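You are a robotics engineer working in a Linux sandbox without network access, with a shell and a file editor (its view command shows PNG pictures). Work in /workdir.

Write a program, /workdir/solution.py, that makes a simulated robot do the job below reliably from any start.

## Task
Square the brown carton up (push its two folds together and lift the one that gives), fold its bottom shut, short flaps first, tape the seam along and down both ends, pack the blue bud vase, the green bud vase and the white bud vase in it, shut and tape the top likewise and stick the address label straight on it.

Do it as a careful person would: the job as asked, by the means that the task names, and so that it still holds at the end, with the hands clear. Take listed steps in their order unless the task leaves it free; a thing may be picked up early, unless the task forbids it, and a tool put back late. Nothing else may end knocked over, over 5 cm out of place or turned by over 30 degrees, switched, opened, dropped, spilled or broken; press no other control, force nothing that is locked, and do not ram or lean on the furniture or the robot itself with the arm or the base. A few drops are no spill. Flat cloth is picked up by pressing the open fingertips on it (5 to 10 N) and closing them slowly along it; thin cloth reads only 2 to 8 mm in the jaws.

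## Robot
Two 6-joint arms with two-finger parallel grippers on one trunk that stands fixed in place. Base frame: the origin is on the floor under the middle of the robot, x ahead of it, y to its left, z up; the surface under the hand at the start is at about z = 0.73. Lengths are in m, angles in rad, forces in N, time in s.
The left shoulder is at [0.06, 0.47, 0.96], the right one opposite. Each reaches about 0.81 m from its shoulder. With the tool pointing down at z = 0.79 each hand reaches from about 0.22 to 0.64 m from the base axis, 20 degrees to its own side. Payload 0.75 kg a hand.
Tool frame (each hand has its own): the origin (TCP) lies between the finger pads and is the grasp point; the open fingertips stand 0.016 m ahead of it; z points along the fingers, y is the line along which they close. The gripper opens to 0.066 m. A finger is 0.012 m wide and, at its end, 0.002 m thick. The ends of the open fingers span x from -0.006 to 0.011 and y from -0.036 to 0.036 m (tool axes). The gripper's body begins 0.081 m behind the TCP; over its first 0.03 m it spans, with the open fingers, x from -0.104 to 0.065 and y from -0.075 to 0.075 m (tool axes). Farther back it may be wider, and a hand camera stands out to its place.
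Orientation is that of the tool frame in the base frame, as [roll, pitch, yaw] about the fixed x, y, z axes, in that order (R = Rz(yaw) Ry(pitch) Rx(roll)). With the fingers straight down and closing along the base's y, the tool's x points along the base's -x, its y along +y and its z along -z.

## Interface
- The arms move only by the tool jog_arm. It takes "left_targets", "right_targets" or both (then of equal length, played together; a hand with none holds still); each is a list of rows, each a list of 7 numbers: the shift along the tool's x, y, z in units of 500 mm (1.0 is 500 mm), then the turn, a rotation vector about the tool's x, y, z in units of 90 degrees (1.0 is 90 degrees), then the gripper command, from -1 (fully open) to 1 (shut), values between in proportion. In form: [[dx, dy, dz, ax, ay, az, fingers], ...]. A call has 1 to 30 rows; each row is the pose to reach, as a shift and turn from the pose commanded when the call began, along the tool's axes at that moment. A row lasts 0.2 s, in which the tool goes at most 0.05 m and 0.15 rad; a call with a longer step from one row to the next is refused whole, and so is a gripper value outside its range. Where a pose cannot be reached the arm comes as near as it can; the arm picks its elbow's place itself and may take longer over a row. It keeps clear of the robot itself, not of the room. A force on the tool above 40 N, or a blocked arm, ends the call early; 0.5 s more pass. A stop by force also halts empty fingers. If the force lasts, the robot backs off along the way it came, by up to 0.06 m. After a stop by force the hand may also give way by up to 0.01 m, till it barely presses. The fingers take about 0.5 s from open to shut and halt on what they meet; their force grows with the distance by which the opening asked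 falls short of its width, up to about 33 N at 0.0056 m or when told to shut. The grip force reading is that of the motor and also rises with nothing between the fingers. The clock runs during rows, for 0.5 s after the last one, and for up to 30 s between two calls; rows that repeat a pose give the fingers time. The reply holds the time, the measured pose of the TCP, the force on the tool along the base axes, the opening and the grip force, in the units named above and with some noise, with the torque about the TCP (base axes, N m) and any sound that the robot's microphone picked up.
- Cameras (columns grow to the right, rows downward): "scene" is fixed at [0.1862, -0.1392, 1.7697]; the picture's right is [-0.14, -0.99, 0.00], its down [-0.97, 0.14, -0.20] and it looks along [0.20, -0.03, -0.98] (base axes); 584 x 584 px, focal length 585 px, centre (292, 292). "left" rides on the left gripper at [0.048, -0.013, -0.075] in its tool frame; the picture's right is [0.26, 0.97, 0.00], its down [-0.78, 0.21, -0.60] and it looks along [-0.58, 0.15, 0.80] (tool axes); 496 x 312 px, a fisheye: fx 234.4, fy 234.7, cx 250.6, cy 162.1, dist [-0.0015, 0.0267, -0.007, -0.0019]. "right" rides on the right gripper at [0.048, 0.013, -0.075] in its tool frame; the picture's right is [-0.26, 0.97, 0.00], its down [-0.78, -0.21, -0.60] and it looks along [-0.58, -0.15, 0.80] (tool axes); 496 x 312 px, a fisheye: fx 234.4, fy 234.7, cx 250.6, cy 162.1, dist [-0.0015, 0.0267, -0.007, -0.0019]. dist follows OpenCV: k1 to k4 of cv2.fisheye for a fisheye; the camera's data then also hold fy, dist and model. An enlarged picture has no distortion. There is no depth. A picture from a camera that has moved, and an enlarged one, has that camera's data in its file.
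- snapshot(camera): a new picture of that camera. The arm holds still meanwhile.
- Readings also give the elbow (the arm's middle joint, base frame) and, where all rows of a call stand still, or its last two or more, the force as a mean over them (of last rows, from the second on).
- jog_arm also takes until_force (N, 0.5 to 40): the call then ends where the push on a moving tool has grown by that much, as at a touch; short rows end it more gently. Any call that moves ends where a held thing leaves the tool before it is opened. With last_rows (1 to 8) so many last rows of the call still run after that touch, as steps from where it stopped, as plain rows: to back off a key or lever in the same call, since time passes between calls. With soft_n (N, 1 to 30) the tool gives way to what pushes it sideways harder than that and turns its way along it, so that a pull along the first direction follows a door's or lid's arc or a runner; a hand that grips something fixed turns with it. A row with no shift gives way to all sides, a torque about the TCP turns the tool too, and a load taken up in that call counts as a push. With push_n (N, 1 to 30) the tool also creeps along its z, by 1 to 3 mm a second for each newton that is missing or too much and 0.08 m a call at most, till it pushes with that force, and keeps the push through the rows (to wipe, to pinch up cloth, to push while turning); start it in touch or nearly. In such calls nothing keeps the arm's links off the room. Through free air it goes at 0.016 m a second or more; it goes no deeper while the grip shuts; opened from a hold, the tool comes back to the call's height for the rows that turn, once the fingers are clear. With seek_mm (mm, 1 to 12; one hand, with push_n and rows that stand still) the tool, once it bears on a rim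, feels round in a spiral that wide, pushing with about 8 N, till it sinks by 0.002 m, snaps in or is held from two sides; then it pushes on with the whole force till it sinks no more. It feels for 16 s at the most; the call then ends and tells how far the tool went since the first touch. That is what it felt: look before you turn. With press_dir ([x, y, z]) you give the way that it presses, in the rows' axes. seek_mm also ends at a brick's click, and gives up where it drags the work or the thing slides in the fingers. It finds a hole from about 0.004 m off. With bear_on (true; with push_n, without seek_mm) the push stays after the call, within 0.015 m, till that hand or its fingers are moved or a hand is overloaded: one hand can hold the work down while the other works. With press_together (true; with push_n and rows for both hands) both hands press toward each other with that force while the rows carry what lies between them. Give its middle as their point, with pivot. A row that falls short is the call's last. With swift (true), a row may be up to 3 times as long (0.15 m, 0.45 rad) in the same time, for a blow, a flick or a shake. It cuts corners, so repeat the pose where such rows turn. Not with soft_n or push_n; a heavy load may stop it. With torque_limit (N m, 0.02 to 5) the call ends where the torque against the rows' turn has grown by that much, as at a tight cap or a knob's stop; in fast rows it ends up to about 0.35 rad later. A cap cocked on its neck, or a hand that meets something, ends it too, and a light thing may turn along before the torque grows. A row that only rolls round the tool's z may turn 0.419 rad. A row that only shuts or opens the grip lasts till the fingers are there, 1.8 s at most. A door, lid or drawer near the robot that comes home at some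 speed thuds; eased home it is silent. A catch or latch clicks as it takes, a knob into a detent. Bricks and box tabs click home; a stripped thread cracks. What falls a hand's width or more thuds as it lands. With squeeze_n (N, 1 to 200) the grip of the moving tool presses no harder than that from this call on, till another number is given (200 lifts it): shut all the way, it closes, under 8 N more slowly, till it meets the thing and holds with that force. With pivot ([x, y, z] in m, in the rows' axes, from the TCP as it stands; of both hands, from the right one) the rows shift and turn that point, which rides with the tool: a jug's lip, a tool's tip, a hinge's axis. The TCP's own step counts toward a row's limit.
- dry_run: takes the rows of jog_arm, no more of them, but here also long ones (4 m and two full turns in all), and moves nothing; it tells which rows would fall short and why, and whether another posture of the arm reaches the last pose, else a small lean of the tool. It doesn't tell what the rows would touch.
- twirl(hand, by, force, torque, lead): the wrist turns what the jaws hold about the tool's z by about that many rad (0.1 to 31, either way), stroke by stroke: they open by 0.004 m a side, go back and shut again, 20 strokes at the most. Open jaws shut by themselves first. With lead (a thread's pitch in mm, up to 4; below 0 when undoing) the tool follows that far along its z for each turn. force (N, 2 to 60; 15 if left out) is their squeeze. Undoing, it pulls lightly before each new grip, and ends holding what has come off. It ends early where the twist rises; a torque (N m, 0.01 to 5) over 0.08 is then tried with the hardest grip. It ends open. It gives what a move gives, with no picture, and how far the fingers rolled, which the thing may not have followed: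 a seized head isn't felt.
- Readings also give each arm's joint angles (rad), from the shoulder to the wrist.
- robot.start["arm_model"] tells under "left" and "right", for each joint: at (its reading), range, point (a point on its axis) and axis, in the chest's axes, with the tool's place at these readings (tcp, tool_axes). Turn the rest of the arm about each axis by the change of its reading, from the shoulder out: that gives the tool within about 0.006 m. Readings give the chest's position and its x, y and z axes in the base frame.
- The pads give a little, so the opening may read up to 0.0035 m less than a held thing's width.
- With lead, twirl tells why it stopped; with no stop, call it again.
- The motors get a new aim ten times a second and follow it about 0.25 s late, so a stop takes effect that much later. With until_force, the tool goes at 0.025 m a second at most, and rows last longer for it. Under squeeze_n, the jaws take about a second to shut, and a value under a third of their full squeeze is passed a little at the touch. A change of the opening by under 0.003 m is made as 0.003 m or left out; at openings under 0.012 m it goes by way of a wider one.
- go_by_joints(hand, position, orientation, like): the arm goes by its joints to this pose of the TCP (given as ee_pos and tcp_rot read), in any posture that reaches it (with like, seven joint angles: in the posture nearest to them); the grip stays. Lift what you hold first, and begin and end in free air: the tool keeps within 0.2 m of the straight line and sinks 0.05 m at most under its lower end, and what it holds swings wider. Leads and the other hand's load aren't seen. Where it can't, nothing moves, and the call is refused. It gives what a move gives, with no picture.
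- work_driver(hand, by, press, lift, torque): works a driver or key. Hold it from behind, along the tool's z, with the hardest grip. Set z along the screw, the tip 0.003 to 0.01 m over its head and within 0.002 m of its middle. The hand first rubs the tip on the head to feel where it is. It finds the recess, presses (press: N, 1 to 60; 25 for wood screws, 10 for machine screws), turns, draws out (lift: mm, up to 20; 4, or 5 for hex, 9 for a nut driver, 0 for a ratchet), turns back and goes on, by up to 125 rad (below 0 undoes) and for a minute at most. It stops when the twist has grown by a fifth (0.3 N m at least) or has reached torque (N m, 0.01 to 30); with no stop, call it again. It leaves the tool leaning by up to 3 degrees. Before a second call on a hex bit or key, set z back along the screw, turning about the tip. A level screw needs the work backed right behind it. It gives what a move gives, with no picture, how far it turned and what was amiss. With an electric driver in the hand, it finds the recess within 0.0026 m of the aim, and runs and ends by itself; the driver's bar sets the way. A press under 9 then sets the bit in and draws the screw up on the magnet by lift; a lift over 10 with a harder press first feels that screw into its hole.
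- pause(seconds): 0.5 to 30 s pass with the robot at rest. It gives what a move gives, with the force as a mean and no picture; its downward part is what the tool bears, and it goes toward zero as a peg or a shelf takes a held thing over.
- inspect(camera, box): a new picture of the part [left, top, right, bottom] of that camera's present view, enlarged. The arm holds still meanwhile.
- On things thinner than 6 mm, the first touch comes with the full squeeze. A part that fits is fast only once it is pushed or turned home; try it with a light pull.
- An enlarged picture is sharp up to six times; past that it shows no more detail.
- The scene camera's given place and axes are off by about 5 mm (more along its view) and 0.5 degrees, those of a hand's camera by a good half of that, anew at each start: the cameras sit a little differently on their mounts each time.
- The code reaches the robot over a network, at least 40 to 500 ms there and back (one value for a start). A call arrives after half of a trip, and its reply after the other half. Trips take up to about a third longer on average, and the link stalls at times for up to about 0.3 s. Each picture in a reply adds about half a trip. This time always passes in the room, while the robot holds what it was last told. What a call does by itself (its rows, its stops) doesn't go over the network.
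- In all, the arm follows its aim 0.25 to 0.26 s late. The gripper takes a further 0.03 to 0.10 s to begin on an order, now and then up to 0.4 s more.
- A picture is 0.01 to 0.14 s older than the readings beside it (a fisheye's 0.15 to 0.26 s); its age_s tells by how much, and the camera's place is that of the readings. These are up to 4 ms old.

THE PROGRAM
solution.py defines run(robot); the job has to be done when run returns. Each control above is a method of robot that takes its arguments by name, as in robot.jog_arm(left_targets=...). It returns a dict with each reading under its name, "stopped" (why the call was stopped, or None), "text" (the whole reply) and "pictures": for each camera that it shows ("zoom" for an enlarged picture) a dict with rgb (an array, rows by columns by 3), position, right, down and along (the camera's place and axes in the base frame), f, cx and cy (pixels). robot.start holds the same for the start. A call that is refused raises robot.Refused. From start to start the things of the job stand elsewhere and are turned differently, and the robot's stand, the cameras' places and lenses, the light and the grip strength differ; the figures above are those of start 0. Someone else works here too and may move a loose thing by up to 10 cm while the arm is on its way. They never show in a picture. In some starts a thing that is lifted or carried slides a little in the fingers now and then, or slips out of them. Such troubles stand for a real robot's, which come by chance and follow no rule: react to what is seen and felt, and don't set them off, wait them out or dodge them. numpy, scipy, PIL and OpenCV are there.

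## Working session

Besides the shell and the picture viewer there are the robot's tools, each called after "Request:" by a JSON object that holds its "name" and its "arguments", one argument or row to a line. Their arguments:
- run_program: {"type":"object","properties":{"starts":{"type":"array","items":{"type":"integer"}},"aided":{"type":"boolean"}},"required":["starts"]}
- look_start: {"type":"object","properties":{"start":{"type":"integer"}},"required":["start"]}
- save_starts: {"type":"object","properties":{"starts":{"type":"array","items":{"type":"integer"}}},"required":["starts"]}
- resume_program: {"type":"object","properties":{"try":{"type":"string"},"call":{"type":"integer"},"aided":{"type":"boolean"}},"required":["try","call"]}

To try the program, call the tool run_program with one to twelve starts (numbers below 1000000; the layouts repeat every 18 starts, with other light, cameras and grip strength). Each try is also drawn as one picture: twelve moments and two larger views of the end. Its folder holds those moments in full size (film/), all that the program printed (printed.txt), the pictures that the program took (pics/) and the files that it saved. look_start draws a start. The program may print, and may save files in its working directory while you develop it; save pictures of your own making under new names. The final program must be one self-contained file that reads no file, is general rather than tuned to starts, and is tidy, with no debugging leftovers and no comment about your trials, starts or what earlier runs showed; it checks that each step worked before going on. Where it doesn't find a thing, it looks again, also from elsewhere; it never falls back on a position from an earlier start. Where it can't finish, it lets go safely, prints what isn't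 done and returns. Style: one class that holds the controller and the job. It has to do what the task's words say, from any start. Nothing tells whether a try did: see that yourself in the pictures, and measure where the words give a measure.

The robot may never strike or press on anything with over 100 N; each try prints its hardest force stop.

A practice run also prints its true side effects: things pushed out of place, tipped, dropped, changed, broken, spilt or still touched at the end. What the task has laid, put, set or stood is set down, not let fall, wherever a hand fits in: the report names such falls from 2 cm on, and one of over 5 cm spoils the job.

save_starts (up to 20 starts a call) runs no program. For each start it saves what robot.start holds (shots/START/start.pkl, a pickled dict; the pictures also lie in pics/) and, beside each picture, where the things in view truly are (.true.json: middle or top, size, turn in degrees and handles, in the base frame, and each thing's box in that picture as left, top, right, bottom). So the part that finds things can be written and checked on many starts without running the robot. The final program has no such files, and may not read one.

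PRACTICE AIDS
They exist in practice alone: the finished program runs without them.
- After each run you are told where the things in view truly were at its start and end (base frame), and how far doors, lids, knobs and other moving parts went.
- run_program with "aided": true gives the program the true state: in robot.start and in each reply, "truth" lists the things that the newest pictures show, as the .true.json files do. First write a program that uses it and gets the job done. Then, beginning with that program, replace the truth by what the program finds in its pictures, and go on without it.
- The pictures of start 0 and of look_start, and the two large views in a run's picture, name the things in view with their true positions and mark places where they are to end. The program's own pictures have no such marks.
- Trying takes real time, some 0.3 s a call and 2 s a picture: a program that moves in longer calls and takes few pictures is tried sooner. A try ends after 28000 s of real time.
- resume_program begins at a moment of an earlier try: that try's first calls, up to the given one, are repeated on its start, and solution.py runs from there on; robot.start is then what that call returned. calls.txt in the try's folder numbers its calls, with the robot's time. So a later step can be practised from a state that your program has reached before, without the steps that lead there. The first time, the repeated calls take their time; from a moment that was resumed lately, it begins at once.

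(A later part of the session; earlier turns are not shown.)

```bash
cd /workdir/src; cat 6_control.py 7_find.py
```

```text
# ---------------------------------------------------------------- controller and job

class Trouble(Exception):
    """A step did not go as planned."""


# What an arm was last told: the joint readings aimed at, the way each joint last ran, the push and the pose sent for it.
Order = namedtuple('Order', 'aim sense push sent')
COLOURS = ('blue', 'green', 'white')
BOARD_SLIDE = 0.042
NO_PUSH, NO_LOAD = np.zeros(3), (0.0, np.zeros(3))


class Packer:
    def __init__(self, robot):
        self.robot = robot
        self.q, self.opening, self.heard = {}, {}, []
        self.read(robot.start)
        self.errors = np.zeros(len(ERROR_SPREAD))
        self.order = {side: Order(q, np.zeros(6), NO_PUSH, forward(side, q)) for side, q in self.q.items()}
        self.leads = {side: np.array([-JOINT_FRICTION, JOINT_FRICTION]) for side in SIDES}
        self.grip = {side: WIDE for side in SIDES}
        self.load = {side: NO_LOAD for side in SIDES}
        self.carried = {side: np.zeros((0, 3)) for side in SIDES}
        self.whites = {camera: [] for camera in ERRORS}
        self.scene = None
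        self.blocks = {'unknown': [(pose([0.42, -0.2, TABLE]), np.array([0.2, 0.6, 0.1]))]}
        self.sightings, self.places, self.vases = [], [], {}
        self.flat = self.tube = self.box = self.board = self.label = self.gun = self.edge = self.site = None
        self.upright, self.grasp = False, GUN_GRASP

    # ------------------------------------------------------------ moving

    def read(self, reply):
        for side in SIDES:
            self.q[side] = np.delete(np.array(reply[side + '_joint angles'], float), 2)
            self.opening[side] = reply[side + '_opening']
        self.heard += re.findall(r'heard:.*', reply['text'])
        return reply

    def offsets(self, side):
        return self.errors[ERRORS[side]][:6]

    def at(self, side):
        return forward(side, self.q[side] + self.offsets(side))

    def goal(self, side):
        return forward(side, self.order[side].aim + self.offsets(side))

    def next_order(self, side, last, aim, push):
        """The order that brings the soft joints to an aim, against their friction, the weights and a push."""
        sense = np.clip(last.sense + (aim - last.aim) / 0.002, -1, 1)
        lead = (self.leads[side][0] * (1 - sense) + self.leads[side][1] * (1 + sense)) / 2
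        return Order(aim, sense, push, forward(side, aim + lead + give(side, aim, push, self.load[side])))

    def learn(self, side, run):
        """Corrects the leads of the joints that have just run through free air."""
        miss = np.clip(self.order[side].aim - self.q[side], -0.01, 0.01)
        self.leads[side] += miss * np.array([run < -0.005, run > 0.005])

    def send_by_joints(self, side, order):
        reply = self.read(self.robot.go_by_joints(
            hand=side, position=order.sent[:3, 3].tolist(), like=np.insert(order.aim, 2, 0).tolist(),
            orientation=Rotation.from_matrix(order.sent[:3, :3]).as_euler('xyz').tolist()))
        self.order[side] = order
        return reply

    def play(self, orders, grips=(), **options):
        """Plays equally long lists of orders as rows. After a stop both arms take up their orders again, once."""
        done, stops, count = 0, 0, len(next(iter(orders.values())))
        before = dict(self.grip)
        self.grip.update(grips)
        openings = {side: np.linspace(before[side], self.grip[side], count + 1)[1:] for side in orders}
        while done < count:
            rows = {}
            for side in orders:
                steps = [inverse(self.order[side].sent) @ order.sent for order in orders[side][done:done + 30]]
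                rows[side + '_targets'] = [[*(D[:3, 3] / 0.5).tolist(), *(rotation_vector(D[:3, :3]) / (90 * DEG)).tolist(),
                                            1 - 2 * float(opening) / WIDE] for D, opening in zip(steps, openings[side][done:])]
            reply = self.read(self.robot.jog_arm(**rows, **options))
            row = re.search(r'in row (\d+)', reply['text'])
            played = max(int(row.group(1)) - 3 if row else 0, 0) if reply['stopped'] else 30
            done = min(done + played, count)
            if played:
                self.order.update({side: orders[side][done - 1] for side in orders})
            if reply['stopped']:
                stops += 1
                for side in SIDES:
                    self.send_by_joints(side, self.order[side])
                if stops > 1:
                    raise Trouble('an arm was stopped: ' + str(reply['stopped']))

    def glide(self, step=0.03, grips=(), free=False, **paths):
        """Moves the hands in step along straight lines through poses, each alone or paired with a force to push with."""
        paths = {side: path if isinstance(path, list) else [path] for side, path in paths.items()}
        poses, pushes = {side: [self.goal(side)] for side in paths}, {side: [self.order[side].push] for side in paths}
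        for k in range(max(map(len, paths.values()))):
            ends = {side: split(path[min(k, len(path) - 1)]) for side, path in paths.items()}
            count = 1 + int(max(max(*np.divide(apart(poses[side][-1], T), (step, 0.1)), norm(push - pushes[side][-1]) / 5)
                                for side, (T, push) in ends.items()))
            for side, (T, push) in ends.items():
                poses[side] += between(poses[side][-1], T, count)
                pushes[side] += list(np.linspace(pushes[side][-1], push, count + 1)[1:])
        orders = {}
        for side in paths:
            qs = follow(side, self.order[side].aim + self.offsets(side), poses[side][1:])
            if qs is None or np.any(qs - self.offsets(side) < JOINT_LOW) or np.any(qs - self.offsets(side) > JOINT_HIGH):
                raise Trouble(f'the {side} arm cannot reach a pose')
            orders[side] = [self.order[side]]
            for q, push in zip(qs, pushes[side][1:]):
                orders[side].append(self.next_order(side, orders[side][-1], q - self.offsets(side), push))
        self.play(self.in_short_rows(orders), grips)
        for side in paths if free else ():
            self.learn(side, orders[side][-1].aim - orders[side][max(-4, -len(orders[side]))].aim)

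    @staticmethod
    def in_short_rows(orders):
        """The orders after the first, with more between them wherever a row would be too long."""
        rows = {side: [] for side in orders}
        for k in range(1, len(next(iter(orders.values())))):
            count = 1 + int(max(np.divide(apart(way[k - 1].sent, way[k].sent), (0.048, 0.145)).max() for way in orders.values()))
            for side, way in orders.items():
                rows[side] += [way[k]._replace(sent=T) for T in between(way[k - 1].sent, way[k].sent, count)]
        return rows

    def settle(self, step=0.03, grips=(), **paths):
        """Glides through free air and learns from where the joints come to rest."""
        self.glide(step, grips, True, **paths)

    def fingers(self, side, opening, squeeze=200):
        self.grip[side] = opening
        self.play({side: [self.order[side]] * 2}, squeeze_n=squeeze)

    def wait(self, seconds):
        self.read(self.robot.pause(seconds=seconds))

    def obstacles(self, without=()):
        return [block for name, blocks in self.blocks.items() if name not in without for block in blocks] + FIXTURES

    def clearances(self, side, qs):
        """Distance of an arm from each obstacle and from the other arm (rows), for postures (columns)."""
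        points = np.vstack([hand_points(side, self.grip[side]), self.carried[side]])
        both = [qs if each == side else self.order[each].aim[None] + self.offsets(each) for each in SIDES]
        return np.vstack([room(side, qs, self.obstacles() + [TABLE_BLOCK], points), arm_gap(*both) + 0.01])

    def route(self, side, start, end):
        """Postures to pass on the way to the end, so that the arm comes no nearer to anything than it must."""
        needed = np.minimum(self.clearances(side, np.array([start, end])).min(axis=1), 0.025)

        def slack(stations):
            qs = np.vstack([np.linspace(a, b, 3 + int(np.abs(b - a).max() / 0.06)) for a, b in zip([start] + stations, stations)])
            return (self.clearances(side, qs).min(axis=1) - needed).min()

        def lifted(q, angle):
            return [np.maximum(q - angle * np.eye(6)[1], JOINT_LOW + 0.1)] if angle else []

        lifts = sorted(itertools.product((0, 0.15, 0.35, 0.6), repeat=2), key=sum)
        best = (-np.inf, None)
        for middle, (first, last) in itertools.product(([], [PARK[side]]), lifts):
            stations = lifted(start, first) + middle + lifted(end, last) + [end]
            best = max(best, (slack(stations), stations), key=lambda pair: pair[0])
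            if best[0] > -0.002:
                break
        if best[0] < -0.015:
            raise Trouble(f'the {side} arm finds no free way')
        return best[1]

    def swing(self, side, q, halvings=3):
        """Goes straight by the joints to a posture, in shorter stretches where the robot refuses a long one."""
        last = self.order[side]
        try:
            reply = self.send_by_joints(side, self.next_order(side, last, q - self.offsets(side), NO_PUSH))
        except self.robot.Refused:
            if not halvings:
                raise Trouble(f'the {side} arm cannot change its posture')
            for stop in ((last.aim + self.offsets(side) + q) / 2, q):
                self.swing(side, stop, halvings - 1)
            return
        if reply['stopped']:
            for each in SIDES:
                self.send_by_joints(each, last if each == side else self.order[each])
            raise Trouble(f'the {side} arm was stopped on its way')
        self.learn(side, self.order[side].aim - last.aim)

    def ferry(self, side, q):
        """Glides gently to a posture along the way that the joints take."""
        start = self.order[side].aim + self.offsets(side)
        self.settle(0.04, **{side: list(forward(side, np.linspace(start, q, 2 + int(np.abs(q - start).max() / 0.09))[1:]))})
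        if np.abs(self.q[side] + self.offsets(side) - q).max() > 0.3:
            self.swing(side, q)

    def travel(self, side, q, opening=None):
        if opening is not None and opening != self.grip[side]:
            self.fingers(side, opening)
        for station in self.route(side, self.order[side].aim + self.offsets(side), q):
            (self.ferry if self.load[side][0] else self.swing)(side, station)

    def reach(self, side, poses, opening=None):
        """Travels to the first of some poses, in the posture that suits all of them."""
        qs = easiest(side, poses)
        if qs is None or ease(qs) < -0.12:
            raise Trouble(f'the {side} arm cannot reach the work')
        self.travel(side, qs[0], opening)

    def park(self, *sides):
        for side in sides or SIDES:
            self.travel(side, PARK[side] + self.offsets(side))

    # ------------------------------------------------------------ looking

    def developed(self, picture, camera):
        """A picture as a view, with its camera as it was given."""
        view = dict(picture, camera=camera, q=self.q.get(camera))
        view.update({name: np.array(picture[name], float) for name in ('position', 'right', 'down', 'along')})
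        whites = self.whites[camera]
        white = table_colour(view) if len(whites) < (1 if camera == 'scene' else 5) else None
        whites += [] if white is None else [white]
        view['maps'] = tint_maps(view['rgb'], np.median(whites, axis=0) if whites else np.ones(3))
        return view

    def snapshot(self, camera):
        if camera != 'scene':
            self.wait(0.5)
        return self.developed(self.robot.snapshot(camera=camera)['pictures'][camera], camera)

    def zoom(self, centre, half):
        """The scene camera's enlarged view of so much round a point."""
        size = np.array(self.scene['rgb'].shape[1::-1])
        span = min(half * self.scene['f'] / norm(centre - self.scene['position']), size.min() / 2)
        middle = np.clip(project(self.scene, np.asarray(centre)), span, size - span)
        box = [int(v) for v in (*(middle - span), *(middle + span))]
        return self.developed(self.robot.inspect(camera='scene', box=box)['pictures']['zoom'], 'scene')

    def true(self, *views):
        return [corrected(view, self.errors) for view in views]

    def tour(self, side, target, distance, count, pitches=(40, 55, 70, 85), facing=Z):
        """Yields a hand's views of a point, from the nearest good posture on through postures far from each other."""
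        qs = viewpoints(side, np.asarray(target), distance, pitches)
        if len(qs):
            sights = unit(apply(forward(side, qs), MOUNT[side][None])[:, 0] - target)
            qs = qs[(self.clearances(side, qs).min(axis=0) > 0.035) & (sights @ facing > 0.4)]
        weights = np.array([2, 2, 2, 1, 1.5, 0.6])
        gaps = norm((qs - self.q[side]) * weights) if len(qs) else []
        for k in range(min(count, len(qs))):
            q = qs[np.argmax(gaps) if k else np.argmin(gaps)]
            gaps = np.minimum(gaps if k else np.inf, norm((qs - q) * weights))
            self.travel(side, q, WIDE)
            yield self.snapshot(side)

    # ------------------------------------------------------------ finding things

    def find_flat(self, guess=(0.42, -0.22, -np.pi / 2), reach=0.28):
        """Place of the flat carton, and the scene view that shows it."""
        self.scene = self.snapshot('scene')
        place, score = seek(self.true(self.scene), 'brown', flat_shape, guess, reach, np.arange(-90, 90, 4) * DEG, 0.006)
        view = self.zoom([*place[:2], TABLE], 0.24)
        place, share, _ = refine(self.true(view), 'brown', flat_shape, place, [0.02, 0.02, 0.1])
        if score < 0.2 or share < 0.4:
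            raise Trouble('the flat carton was not found')
        return place, view

    def measure_flat(self, count):
        """Finds the flat carton and calibrates the arms and cameras on it. Gives its place."""
        self.park()
        place, view = self.find_flat()
        for _ in range(3):
            views, first = [view], place
            for side in SIDES:
                views += self.tour(side, [*place[:2], TABLE], 0.34, count)
                self.park(side)
            place, view = self.find_flat(first, 0.14)
            if norm(place[:2] - first[:2]) < 0.003 and abs(place[2] - first[2]) < DEG:
                break
        else:
            raise Trouble('the flat carton does not keep still')
        traced = [(view, len(self.places), trace_flat(*self.true(view), place)) for view in views]
        self.sightings += [sighting for sighting in traced if sighting[2] is not None]
        if min(sum(view['camera'] == side for view, _, _ in self.sightings) for side in SIDES) < 3:
            raise Trouble('the hands did not see enough of the flat carton')
        self.errors, self.places = calibrate(self.sightings, self.places + [place], self.errors)
        return self.places[-1]

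    def search(self, what, side, centre, distance, fit):
        """Looks at a region with the scene camera and with a hand from one place after another, till the fit succeeds."""
        views = [self.zoom(centre, 0.25)]
        for view in self.tour(side, centre, distance, 4, (60, 72, 85)):
            views.append(view)
            found = fit(self.true(*views))
            if found is not None:
                return found
        raise Trouble(what + ' was not found')

    def ground(self, points):
        """Height of what a vase would stand on at these points."""
        over_board = block_distance(board_blocks(self.board)[0], points * [1, 1, 0] + BOARD_TOP * Z) < 0.001
        return np.where(over_board, BOARD_TOP, TABLE)

    def fit_vase(self, views, colour, centre, reach):
        foot, score = seek_vase(views, colour, centre, reach, self.ground)
        foot, share, _ = refine(views, colour, vase_shape, foot, [0.01, 0.01, 0.0003], (0.006, 0.003))
        return foot if score > 0.45 and share > 0.25 else None

    def note_vase(self, colour, foot):
        self.vases[colour], self.blocks[colour] = foot, vase_blocks(foot)

    def find_vases(self, colours):
        """Finds the board and the vases that are still to be packed."""
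        def fit(views):
            board, score = seek(views, 'wood', board_shape, [0.38, 0.08, 0], 0.22, np.arange(0, 180, 5) * DEG)
            self.board, share, _ = refine(views, 'wood', board_shape, board, [0.02, 0.02, 0.1])
            feet = [self.fit_vase(views, colour, np.array([*board[:2], BOARD_TOP]), 0.2) for colour in colours]
            return feet if score > 0.2 and share > 0.4 and all(foot is not None for foot in feet) else None

        for colour, foot in zip(colours, self.search('a vase', 'left', [0.38, 0.08, BOARD_TOP], 0.32, fit)):
            self.note_vase(colour, foot)
        self.blocks['board'] = board_blocks(self.board)

    def find_label(self):
        def fit(views):
            feeder, _ = seek(views, 'navy', feeder_shape, [0.55, 0.05, 0], 0.25, np.arange(-45, 45, 6) * DEG, 0.005)
            label, score = seek(views, 'paper', label_shape, feeder * [1, 1, 0], 0.045, np.arange(-60, 61, 4) * DEG, 0.003)
            label, share, _ = refine(views, 'paper', label_shape, label, [0.02, 0.02, 0.1], (0.006, 0.003))
            return label if score > 0.18 and share > 0.4 else None

        guess = (0.53, 0.06) if self.label is None else self.label[:2]
        self.label = self.search('the label', 'left', [*guess, LABEL_Z], 0.28, fit)
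        self.blocks['feeder'] = feeder_blocks(self.label)

    def find_gun(self):
        def fit(views):
            gun, score = seek(views, 'red', gun_shape, [0.56, -0.62, 0], 0.22, np.arange(-60, 61, 4) * DEG)
            gun, share, hits = refine(views, 'red', gun_shape, gun, [0.02, 0.02, 0.1])
            return gun if score > 0.2 and share > 0.55 and hits > 40 else None

        self.gun = self.search('the tape gun', 'right', [0.42, -0.58, GUN_Z], 0.36, fit)
        self.blocks['gun'] = gun_blocks(self.gun)

    def note_carton(self, solids, place):
        self.blocks['carton'] = carton_blocks(solids, level(*place[:2], TABLE, place[2]))

    def find_tube(self, guess):
        """Place and skew of the opened carton as it lies, from the scene camera and the right hand."""
        views = [self.zoom([*guess[:2], 0.8], 0.24), *self.tour('right', [*guess[:2], 0.79], 0.36, 2, (35, 50))]
        fits = []
        for skew in np.array([90, 65, 40, 15, 2]) * DEG:
            start = [*(guess[:2] + HALF_W * np.cos(skew) * toward(guess[2])[:2]), guess[2], skew]
            start, _ = seek(self.true(views[0]), 'brown', tube_shape, start, 0.06, np.arange(-20, 21, 4) * DEG, 0.005)
            fits.append(refine(self.true(*views), 'brown', tube_shape, start, [0.02, 0.02, 0.1, 0.3], (0.02, 0.012, 0.006, 0.003)))
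            if fits[-1][1] > 0.7:
                break
        tube, share, _ = max(fits, key=lambda fit: fit[1])
        if share < 0.4:
            raise Trouble('the carton was not found after squaring')
        self.note_carton(tube_shape(tube), tube)
        return tube

    def note_box(self, place, short, long):
        """Notes where the carton is expected to stand, square, with its short and long flaps at these angles."""
        self.box = np.array([*place[:3], np.pi / 2, *np.array([short, long, short, long]) * DEG])
        self.note_carton(box_shape(self.box, self.upright), self.box)

    def fit_box(self, views, guess, reaches=(0.015, 0.008, 0.004, 0.003)):
        spread = [0.02, 0.02, 0.1, 0.05] + [0.15] * 4
        return refine(views, 'brown', lambda p: box_shape(p, self.upright), guess, spread, reaches)[:2]

    def find_box(self):
        """Measures the standing carton near where it is expected, from the scene camera and both hands."""
        self.park()
        centre = standing(self.box, self.upright)[:3, 3] + 0.03 * Z
        views = [self.zoom(centre, 0.25)]
        guess, _ = seek(self.true(*views), 'brown', lambda p: box_shape(p, self.upright), self.box, 0.12, np.arange(-40, 41, 4) * DEG)
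        self.note_carton(box_shape(guess, self.upright), guess)
        for side in SIDES:
            views += self.tour(side, standing(guess, self.upright)[:3, 3], 0.36, 1, (40, 50, 60))
            self.park(side)
        box, share = self.fit_box(self.true(*views), guess)
        self.note('box', box[:2], box[2:] / DEG, share)
        if share < 0.5:
            raise Trouble('the standing carton was not found')
        self.box = box
        self.note_carton(box_shape(box, self.upright), box)

    def follow_box(self, angles=None):
        """Checks with the scene camera that the carton has shifted little, and gives its frame as it stands now."""
        self.box[4:] = self.box[4:] if angles is None else np.array(angles) * DEG
        view = self.true(self.zoom(standing(self.box, self.upright)[:3, 3], 0.22))
        now, share = self.fit_box(view, self.box, (0.015, 0.008, 0.004))
        self.note('still', (now - self.box)[:2] * 1000, (now - self.box)[2:] / DEG, share)
        if share < 0.45 or norm(now[:2] - self.box[:2]) > 0.018 or abs(now[2] - self.box[2]) > 8 * DEG:
            raise Trouble('the carton has been moved')
        self.box[:3] = now[:3]
        return standing(self.box, self.upright)
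```

View /workdir/runs/083_start3/pics/461_right.png

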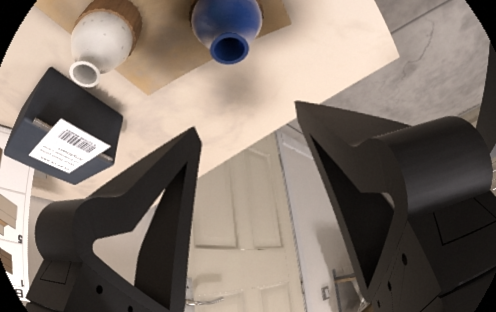

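```bash
cd /workdir/src; cat 3_vision.py 2_models.py
```

```text
# ---------------------------------------------------------------- pictures

def project(view, points):
    d = points - view['position']
    x, y, z = d @ view['right'], d @ view['down'], d @ view['along']
    if view.get('model') == 'fisheye':
        r = np.hypot(x, y) + 1e-12
        angle = np.arctan2(r, z)
        scale = angle * np.polyval([*view['dist'][::-1], 1], np.minimum(angle, 1.3) ** 2) / r
    else:
        scale = 1 / np.maximum(z, 1e-3)
    return np.stack([view['cx'] + view['f'] * x * scale, view['cy'] + view.get('fy', view['f']) * y * scale], axis=-1)


def moved(view, T):
    """The view with its camera carried along by the motion T."""
    axes = {name: T[:3, :3] @ view[name] for name in ('right', 'down', 'along')}
    return dict(view, position=apply(T, view['position']), **axes)


def sample(image, pixels):
    """Values of a one-channel image at these pixels; NaN outside it."""
    flat = np.asarray(pixels, np.float32).reshape(-1, 2) - 0.5
    padded = np.resize(flat, (len(flat) // 1000 + 1, 1000, 2))
    values = cv2.remap(image, padded, None, cv2.INTER_LINEAR, borderMode=cv2.BORDER_CONSTANT, borderValue=np.nan)
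    return values.ravel()[:len(flat)].reshape(np.shape(pixels)[:-1])


def colours_at(view, points):
    pixels = project(view, points)
    return np.stack([sample(view['rgb'][..., k].astype(np.float32), pixels) for k in range(3)], axis=1) + 4


def table_colour(view):
    """The colour that the bare table has in a camera, scaled to a mean of one; None where it shows too little of it."""
    colours = colours_at(view, grid(np.linspace(0.3, 0.6, 30), np.linspace(-0.7, 0.15, 70), [TABLE]))
    colours = colours[np.isfinite(colours[:, 0]) & (colours.max(axis=1) < 255) & (colours.min(axis=1) > 60)]
    if len(colours) < 100:
        return None
    colours = colours[colours[:, 2] > 0.85 * np.percentile(colours[:, 2], 95)]
    return np.median(colours / colours.mean(axis=1, keepdims=True), axis=0)


def tint_maps(rgb, white):
    """For each colour of the job, how much of it each pixel has, from 0 to 1; NaN on the dark grey robot."""
    image = (cv2.GaussianBlur(rgb.astype(np.float32), (0, 0), 0.7) + 4) / white.astype(np.float32)
    r, g, b = np.log(image).transpose(2, 0, 1)
    light = image.mean(axis=2) / np.percentile(image.mean(axis=2), 92)
    grey = (light < 0.45) & (r - b < 0.13) & (np.abs(g - r) < 0.25) & (b - g < 0.35)
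    robot = cv2.dilate(cv2.morphologyEx(grey.astype(np.uint8), cv2.MORPH_OPEN, np.ones((3, 3))), np.ones((5, 5))) > 0
    maps = {'brown': (r - b) / 0.34, 'wood': (r - b) / 0.17, 'red': (r - g - 0.45) / 0.45, 'tape': (r - b - 0.5) / 0.35,
            'blue': (b - r - 0.15) / 0.5, 'green': (g - r - 0.08) / 0.25}
    maps = {name: np.where(robot & (name in ('brown', 'wood')), np.nan, np.clip(value, 0, 1)).astype(np.float32)
            for name, value in maps.items()}
    maps['wood'] -= np.clip((r - b - 0.24) / 0.08, 0, 1)
    plain = np.clip(1 - (np.abs(r - b + 0.1) - 0.12) / 0.22, 0, 1) * np.clip((0.25 - g + r) / 0.15, 0, 1)
    maps['white'] = (plain * np.clip((light - 0.25) / 0.2, 0, 1)).astype(np.float32)
    maps['navy'] = (np.clip((b - r - 0.1) / 0.12, 0, 1) * np.clip((0.6 - light) / 0.2, 0, 1)).astype(np.float32)
    maps['paper'] = (plain * np.clip((light - 0.15) / 0.7, 0, 1)).astype(np.float32)
    return maps


def rim(view, solid):
    """Indices of a convex solid's corners along its outline in a view."""
    rays = solid - view['position']
    axis = unit(rays.mean(axis=0))
    across = unit(np.cross(axis, view['down']))
    plane = rays @ np.array([across, np.cross(axis, across)]).T / np.maximum(rays @ axis, 1e-3)[:, None]
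    return cv2.convexHull((1000 * plane).astype(np.float32), returnPoints=False).ravel()


def outline(view, solids, spacing):
    """Spots on the joint outline of solids: weights on their corners, pixels and outward normals."""
    corners, first = np.vstack(solids), 0
    cover = np.zeros((2 * view['rgb'].shape[0], 2 * view['rgb'].shape[1]), np.uint8)
    weights, pixels, normals = [], [], []
    for solid in solids:
        ring = rim(view, solid) + first
        ends, first = np.roll(ring, -1), first + len(solid)
        lengths = norm(corners[ends] - corners[ring])
        counts = np.ceil(lengths / spacing).astype(int)
        edge = np.repeat(np.arange(len(ring)), counts)
        part = np.concatenate([(np.arange(n) + 0.5) / n for n in counts])
        spots = np.zeros((len(edge), len(corners)))
        spots[np.arange(len(edge)), ring[edge]], spots[np.arange(len(edge)), ends[edge]] = 1 - part, part
        at = project(view, spots @ corners)
        tangent = unit(project(view, spots @ corners + 0.01 * (corners[ends] - corners[ring])[edge]) - at)
        normal = tangent[:, ::-1] * [1, -1]
        normal *= np.sign(np.sum((at - at.mean(axis=0)) * normal))
        hull = cv2.convexHull(np.clip(2 * np.vstack([at, project(view, corners[ring])]), -4e3, 4e3).astype(np.int32))
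        cv2.fillConvexPoly(cover, hull, 1)
        long = lengths[edge] > min(0.005, lengths.max() / 2)
        weights, pixels, normals = weights + [spots[long]], pixels + [at[long]], normals + [normal[long]]
    weights, pixels, normals = np.vstack(weights), np.vstack(pixels), np.vstack(normals)
    cover = cover.astype(np.float32)
    bare = (sample(cover, 2 * (pixels + 1.5 * normals)) < 0.5) & (sample(cover, 2 * (pixels + 4 * normals)) < 0.5)
    return weights[bare], pixels[bare], normals[bare]


def find_edges(view, tint, solids, reach, spacing=0.008):
    """Where the tint really ends, within reach (m) of each outline spot; also the share of spots in view that found it."""
    weights, pixels, normals = outline(view, solids, spacing)
    span = np.clip(reach * view['f'] / norm(np.vstack(solids).mean(axis=0) - view['position']), 2, 40)
    steps = np.arange(-span, span + 0.1, 0.25)
    line = pixels[:, None] + steps[None, :, None] * normals[:, None]
    image, side = view['maps'][tint], 1.5 * normals[:, None]
    drop = sample(image, line - side) - sample(image, line + side)
    seen = np.isfinite(drop[:, len(steps) // 2])
    drop = np.nan_to_num(drop)
    best = (drop * (1 - 0.4 * np.abs(steps) / span)).argmax(axis=1)
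    near = drop * (np.abs(steps - steps[best][:, None]) <= 2)
    peak = np.maximum(near - 0.6 * near.max(axis=1, keepdims=True), 0) + 1e-9
    found = pixels + (peak @ steps / peak.sum(axis=1))[:, None] * normals
    good = seen & (near.max(axis=1) > 0.3)
    return {'weights': weights[good], 'pixels': found[good], 'normals': normals[good], 'seen': int(seen.sum())}


def edge_errors(view, corners, edges):
    """How far (mm) the outline lies from the edges found."""
    points = edges['weights'] @ corners
    pixels = np.sum((project(view, points) - edges['pixels']) * edges['normals'], axis=1)
    return pixels * norm(points - view['position']) * 1000 / view['f']


def refine(views, tint, shape, guess, spread, reaches=(0.012, 0.006, 0.003)):
    """Fits a shape's numbers to its outline in the views. Gives them, the share of the outline that fits and its spots."""
    guess, spread = np.asarray(guess, float), np.asarray(spread, float)
    p = guess
    for reach in reaches:
        edges = [find_edges(view, tint, shape(p), reach) for view in views]

        def errors(numbers):
            corners = np.vstack(shape(numbers))
            return np.concatenate([edge_errors(view, corners, found) for view, found in zip(views, edges)]
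                                  + [3 * (numbers - guess) / spread])

        fit = least_squares(errors, p, x_scale=spread, loss='cauchy', f_scale=250 * reach, max_nfev=10)
        p = fit.x
    hits = int(np.sum(np.abs(fit.fun[:-len(p)]) < 2))
    return p, hits / max(1, sum(found['seen'] for found in edges)), hits


def seek(views, tint, shape, guess, reach, turns, cell=0.004):
    """Tries a shape at every place within reach of a guess (x, y, yaw, ...) and every turn; gives the best and its score."""
    guess = np.asarray(guess, float)
    corners = np.vstack(shape(guess))
    height, band = corners[:, 2].mean(), max(3, round(0.02 / cell)) | 1
    half = int((1.5 * norm(corners[:, :2] - guess[:2]).max() + 0.03) / cell)
    slack = int(reach / cell)
    axis = np.arange(-half - slack, half + slack + 1) * cell
    plane = np.stack(np.broadcast_arrays(guess[0] + axis, guess[1] + axis[:, None], height), axis=-1)
    images = [np.nan_to_num(2 * sample(view['maps'][tint], project(view, plane)) - 1) for view in views]
    best = (-np.inf, guess)
    for turn in turns:
        p = guess + turn * (np.arange(len(guess)) == 2)
        score, solids = 0, shape(p)
        for view, image in zip(views, images):
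            inside = np.zeros((2 * half + 1, 2 * half + 1), np.uint8)
            for solid in solids:
                rays = solid - view['position']
                hit = view['position'] + rays * ((height - view['position'][2]) / np.minimum(rays[:, 2:], -0.02))
                cv2.fillConvexPoly(inside, cv2.convexHull(np.round((hit[:, :2] - guess[:2]) / cell + half).astype(np.int32)), 1)
            kernel = np.ones((band, band))
            core, around = inside.astype(np.float32), (cv2.dilate(inside, kernel) - inside).astype(np.float32)
            core -= 0.7 * cv2.erode(inside, kernel)
            score = score + cv2.matchTemplate(image, core / core.sum() - around / max(around.sum(), 1), cv2.TM_CCORR) / 2
        _, top, _, spot = cv2.minMaxLoc(score / len(views))
        if top > best[0]:
            p[:2] += (np.array(spot) - slack) * cell
            best = (top, p)
    return best[1], best[0]


def seek_vase(views, colour, centre, reach, height, cell=0.003):
    """Tries a vase at every place within reach: glaze must show above and the brown sleeve round it. Gives foot and score."""
    axis = np.arange(-reach, reach + cell / 2, cell)
    feet = grid(centre[0] + axis, centre[1] + axis, [0])
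    feet[:, 2] = height(feet)
    glaze = np.vstack([RING[::4] * 0.017 + 0.036 * Z, RING[2::4] * 0.01 + 0.044 * Z])
    scores = []
    for view in views:
        facing = RING[RING @ unit((view['position'] - centre) * [1, 1, 0]) > -0.2]
        sleeve = np.vstack([facing * 0.026 + 0.022 * Z, facing[::2] * 0.0265 + 0.012 * Z])
        inner, outer, brown = (sample(view['maps'][tint], project(view, feet[:, None] + spots)).mean(axis=1)
                               for tint, spots in ((colour, glaze), (colour, sleeve), ('brown', sleeve)))
        scores.append((inner - outer) * (0.3 + 0.7 * brown))
    scores = np.nansum(scores, axis=0) / np.maximum(np.isfinite(scores).sum(axis=0), min(2, len(views)))
    return feet[scores.argmax()], scores.max()


# ---------------------------------------------------------------- shapes of the things, each a list of convex solids

CUBE = grid((0, 1), (0, 1), (0, 1))
RING = np.array([toward(angle) for angle in np.arange(20) * np.pi / 10])
VASE_HEIGHT, VASE_RADIUS, BOARD_TOP, LABEL_Z = 0.07, 0.0265, TABLE + 0.012, TABLE + 0.075
LABEL_HALF = np.array([0.051, 0.03, 0.0001])
BOARD_HALF, FEEDER_HALF = np.array([0.095, 0.085, 0.006]), np.array([0.06, 0.06, 0.0375])
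GUN_Z = TABLE + 0.029
GUN_HUB, GUN_HANDLE = np.array([-0.106, 0.06, 0.0]), np.array([-0.227, 0.033, 0.0])


def brick(centre, half):
    return np.asarray(centre) + (2 * CUBE - 1) * half


def drum(centre, *rings):
    """A round solid through the rings (radius, height)."""
    return np.vstack([centre + RING * radius + Z * height for radius, height in rings])


def placed(T, solids):
    return [apply(T, solid) for solid in solids]


def carton(skew, upper, lower):
    """Walls and flaps in the carton's frame; the flaps' angles, inward, go near, front, far, back."""
    u, v = X * HALF_L, toward(skew) * HALF_W
    corners, solids = [u - v, u + v, v - u, -u - v, u - v], []
    for k in range(4):
        start, edge, height = corners[k], corners[k + 1] - corners[k], LONG_H if k % 2 else SHORT_H
        along = edge / np.hypot(edge[0], edge[1])
        out = np.array([along[1], -along[0], 0])
        solids.append(start - Z * height + CUBE @ [edge, 2 * height * Z, out * CARD])
        for up, angle in ((Z, upper[k]), (-Z, lower[k])):
            reach, face = up * np.cos(angle) - out * np.sin(angle), out * np.cos(angle) + up * np.sin(angle)
            hinge = start + along * 0.004 + (out - face) * CARD / 2 + up * height
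            solids.append(hinge + CUBE @ [edge - along * 0.008, reach * FLAP, face * CARD])
    return solids


def lying(x, y, yaw, skew):
    """Frame of a carton that lies on a long wall; its upper flaps are those toward the robot."""
    return pose([x, y, TABLE + CARD + HALF_W * np.sin(skew)], spin(2, yaw) @ spin(0, np.pi / 2))


FLAT_CARTON = carton(FLAT_SKEW, np.zeros(4), np.zeros(4))


def flat_shape(p):
    return placed(lying(*p, FLAT_SKEW), FLAT_CARTON)


def tube_shape(p):
    return placed(lying(*p), carton(p[3], np.zeros(4), np.zeros(4)))


def standing(p, upright):
    """Frame of a carton (x, y, yaw) that stands on its shut bottom, or else on the edges of its open top flaps."""
    return level(p[0], p[1], TABLE + LONG_H + (CARD / 2 if upright else FLAP), p[2])


def box_shape(p, upright):
    """A standing carton: x, y, yaw, skew and the angles of its four upper flaps."""
    return placed(standing(p, upright), carton(p[3], p[4:8], np.full(4, np.pi / 2 * upright)))


def board_shape(p):
    return placed(level(p[0], p[1], TABLE + BOARD_HALF[2], p[2]), [brick(0 * Z, BOARD_HALF)])


def feeder_shape(p):
    return placed(level(p[0], p[1], (TABLE + LABEL_Z) / 2, p[2]), [brick(0 * Z, FEEDER_HALF)])


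def label_shape(p):
    return placed(level(p[0], p[1], LABEL_Z, p[2]), [brick(0 * Z, LABEL_HALF)])


# The red parts of the tape gun. Its frame lies in the roller, x toward the nose, z out of the hub.
GUN_RED = [drum(GUN_HUB, (0.037, 0.0235), (0.037, 0.0245)),
           np.vstack([GUN_HANDLE + octant * ([0.0575, 0.0035, 0.009] + 0.007 * unit(CUBE[1:7])) for octant in 2 * CUBE - 1])]


def gun_shape(p):
    return placed(level(p[0], p[1], GUN_Z, p[2]), GUN_RED)


GLAZE = [drum(0 * Z, (0.0215, 0.025), (0.0232, 0.032), (0.0208, 0.042), (0.0143, 0.051), (0.008, 0.056)),
         drum(0 * Z, (0.0088, 0.056), (0.0088, 0.064)), drum(0 * Z, (0.0112, 0.0685), (0.0112, 0.07))]


def vase_shape(p):
    """The glazed part of a vase whose foot is at p; below it is a brown sleeve."""
    return placed(pose(p), GLAZE)


def vase_blocks(foot):
    return [(pose(foot + 0.022 * Z), (VASE_RADIUS, 0.022)), (pose(foot + 0.055 * Z), (0.014, 0.015))]


def board_blocks(p):
    return [(level(p[0], p[1], TABLE + BOARD_HALF[2], p[2]), BOARD_HALF)]


def feeder_blocks(p):
    frame = level(p[0], p[1], LABEL_Z, p[2])
    return [(frame @ pose([0.032, 0, -FEEDER_HALF[2]]), FEEDER_HALF), (frame, LABEL_HALF)]


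def gun_blocks(p):
    frame = level(p[0], p[1], GUN_Z, p[2])
    return [(frame @ pose(GUN_HUB), (0.056, 0.03)), (frame @ pose([-0.22, 0.03, 0]), (0.075, 0.018, 0.03)),
            (frame @ pose([-0.03, 0.01, 0]), (0.045, 0.028, 0.03))]


def carton_blocks(solids, frame):
    """A block round the carton's solids, along the axes of a frame."""
    corners = apply(inverse(frame), np.vstack(solids))
    return [(frame @ pose((corners.min(axis=0) + corners.max(axis=0)) / 2), np.ptp(corners, axis=0) / 2)]
```

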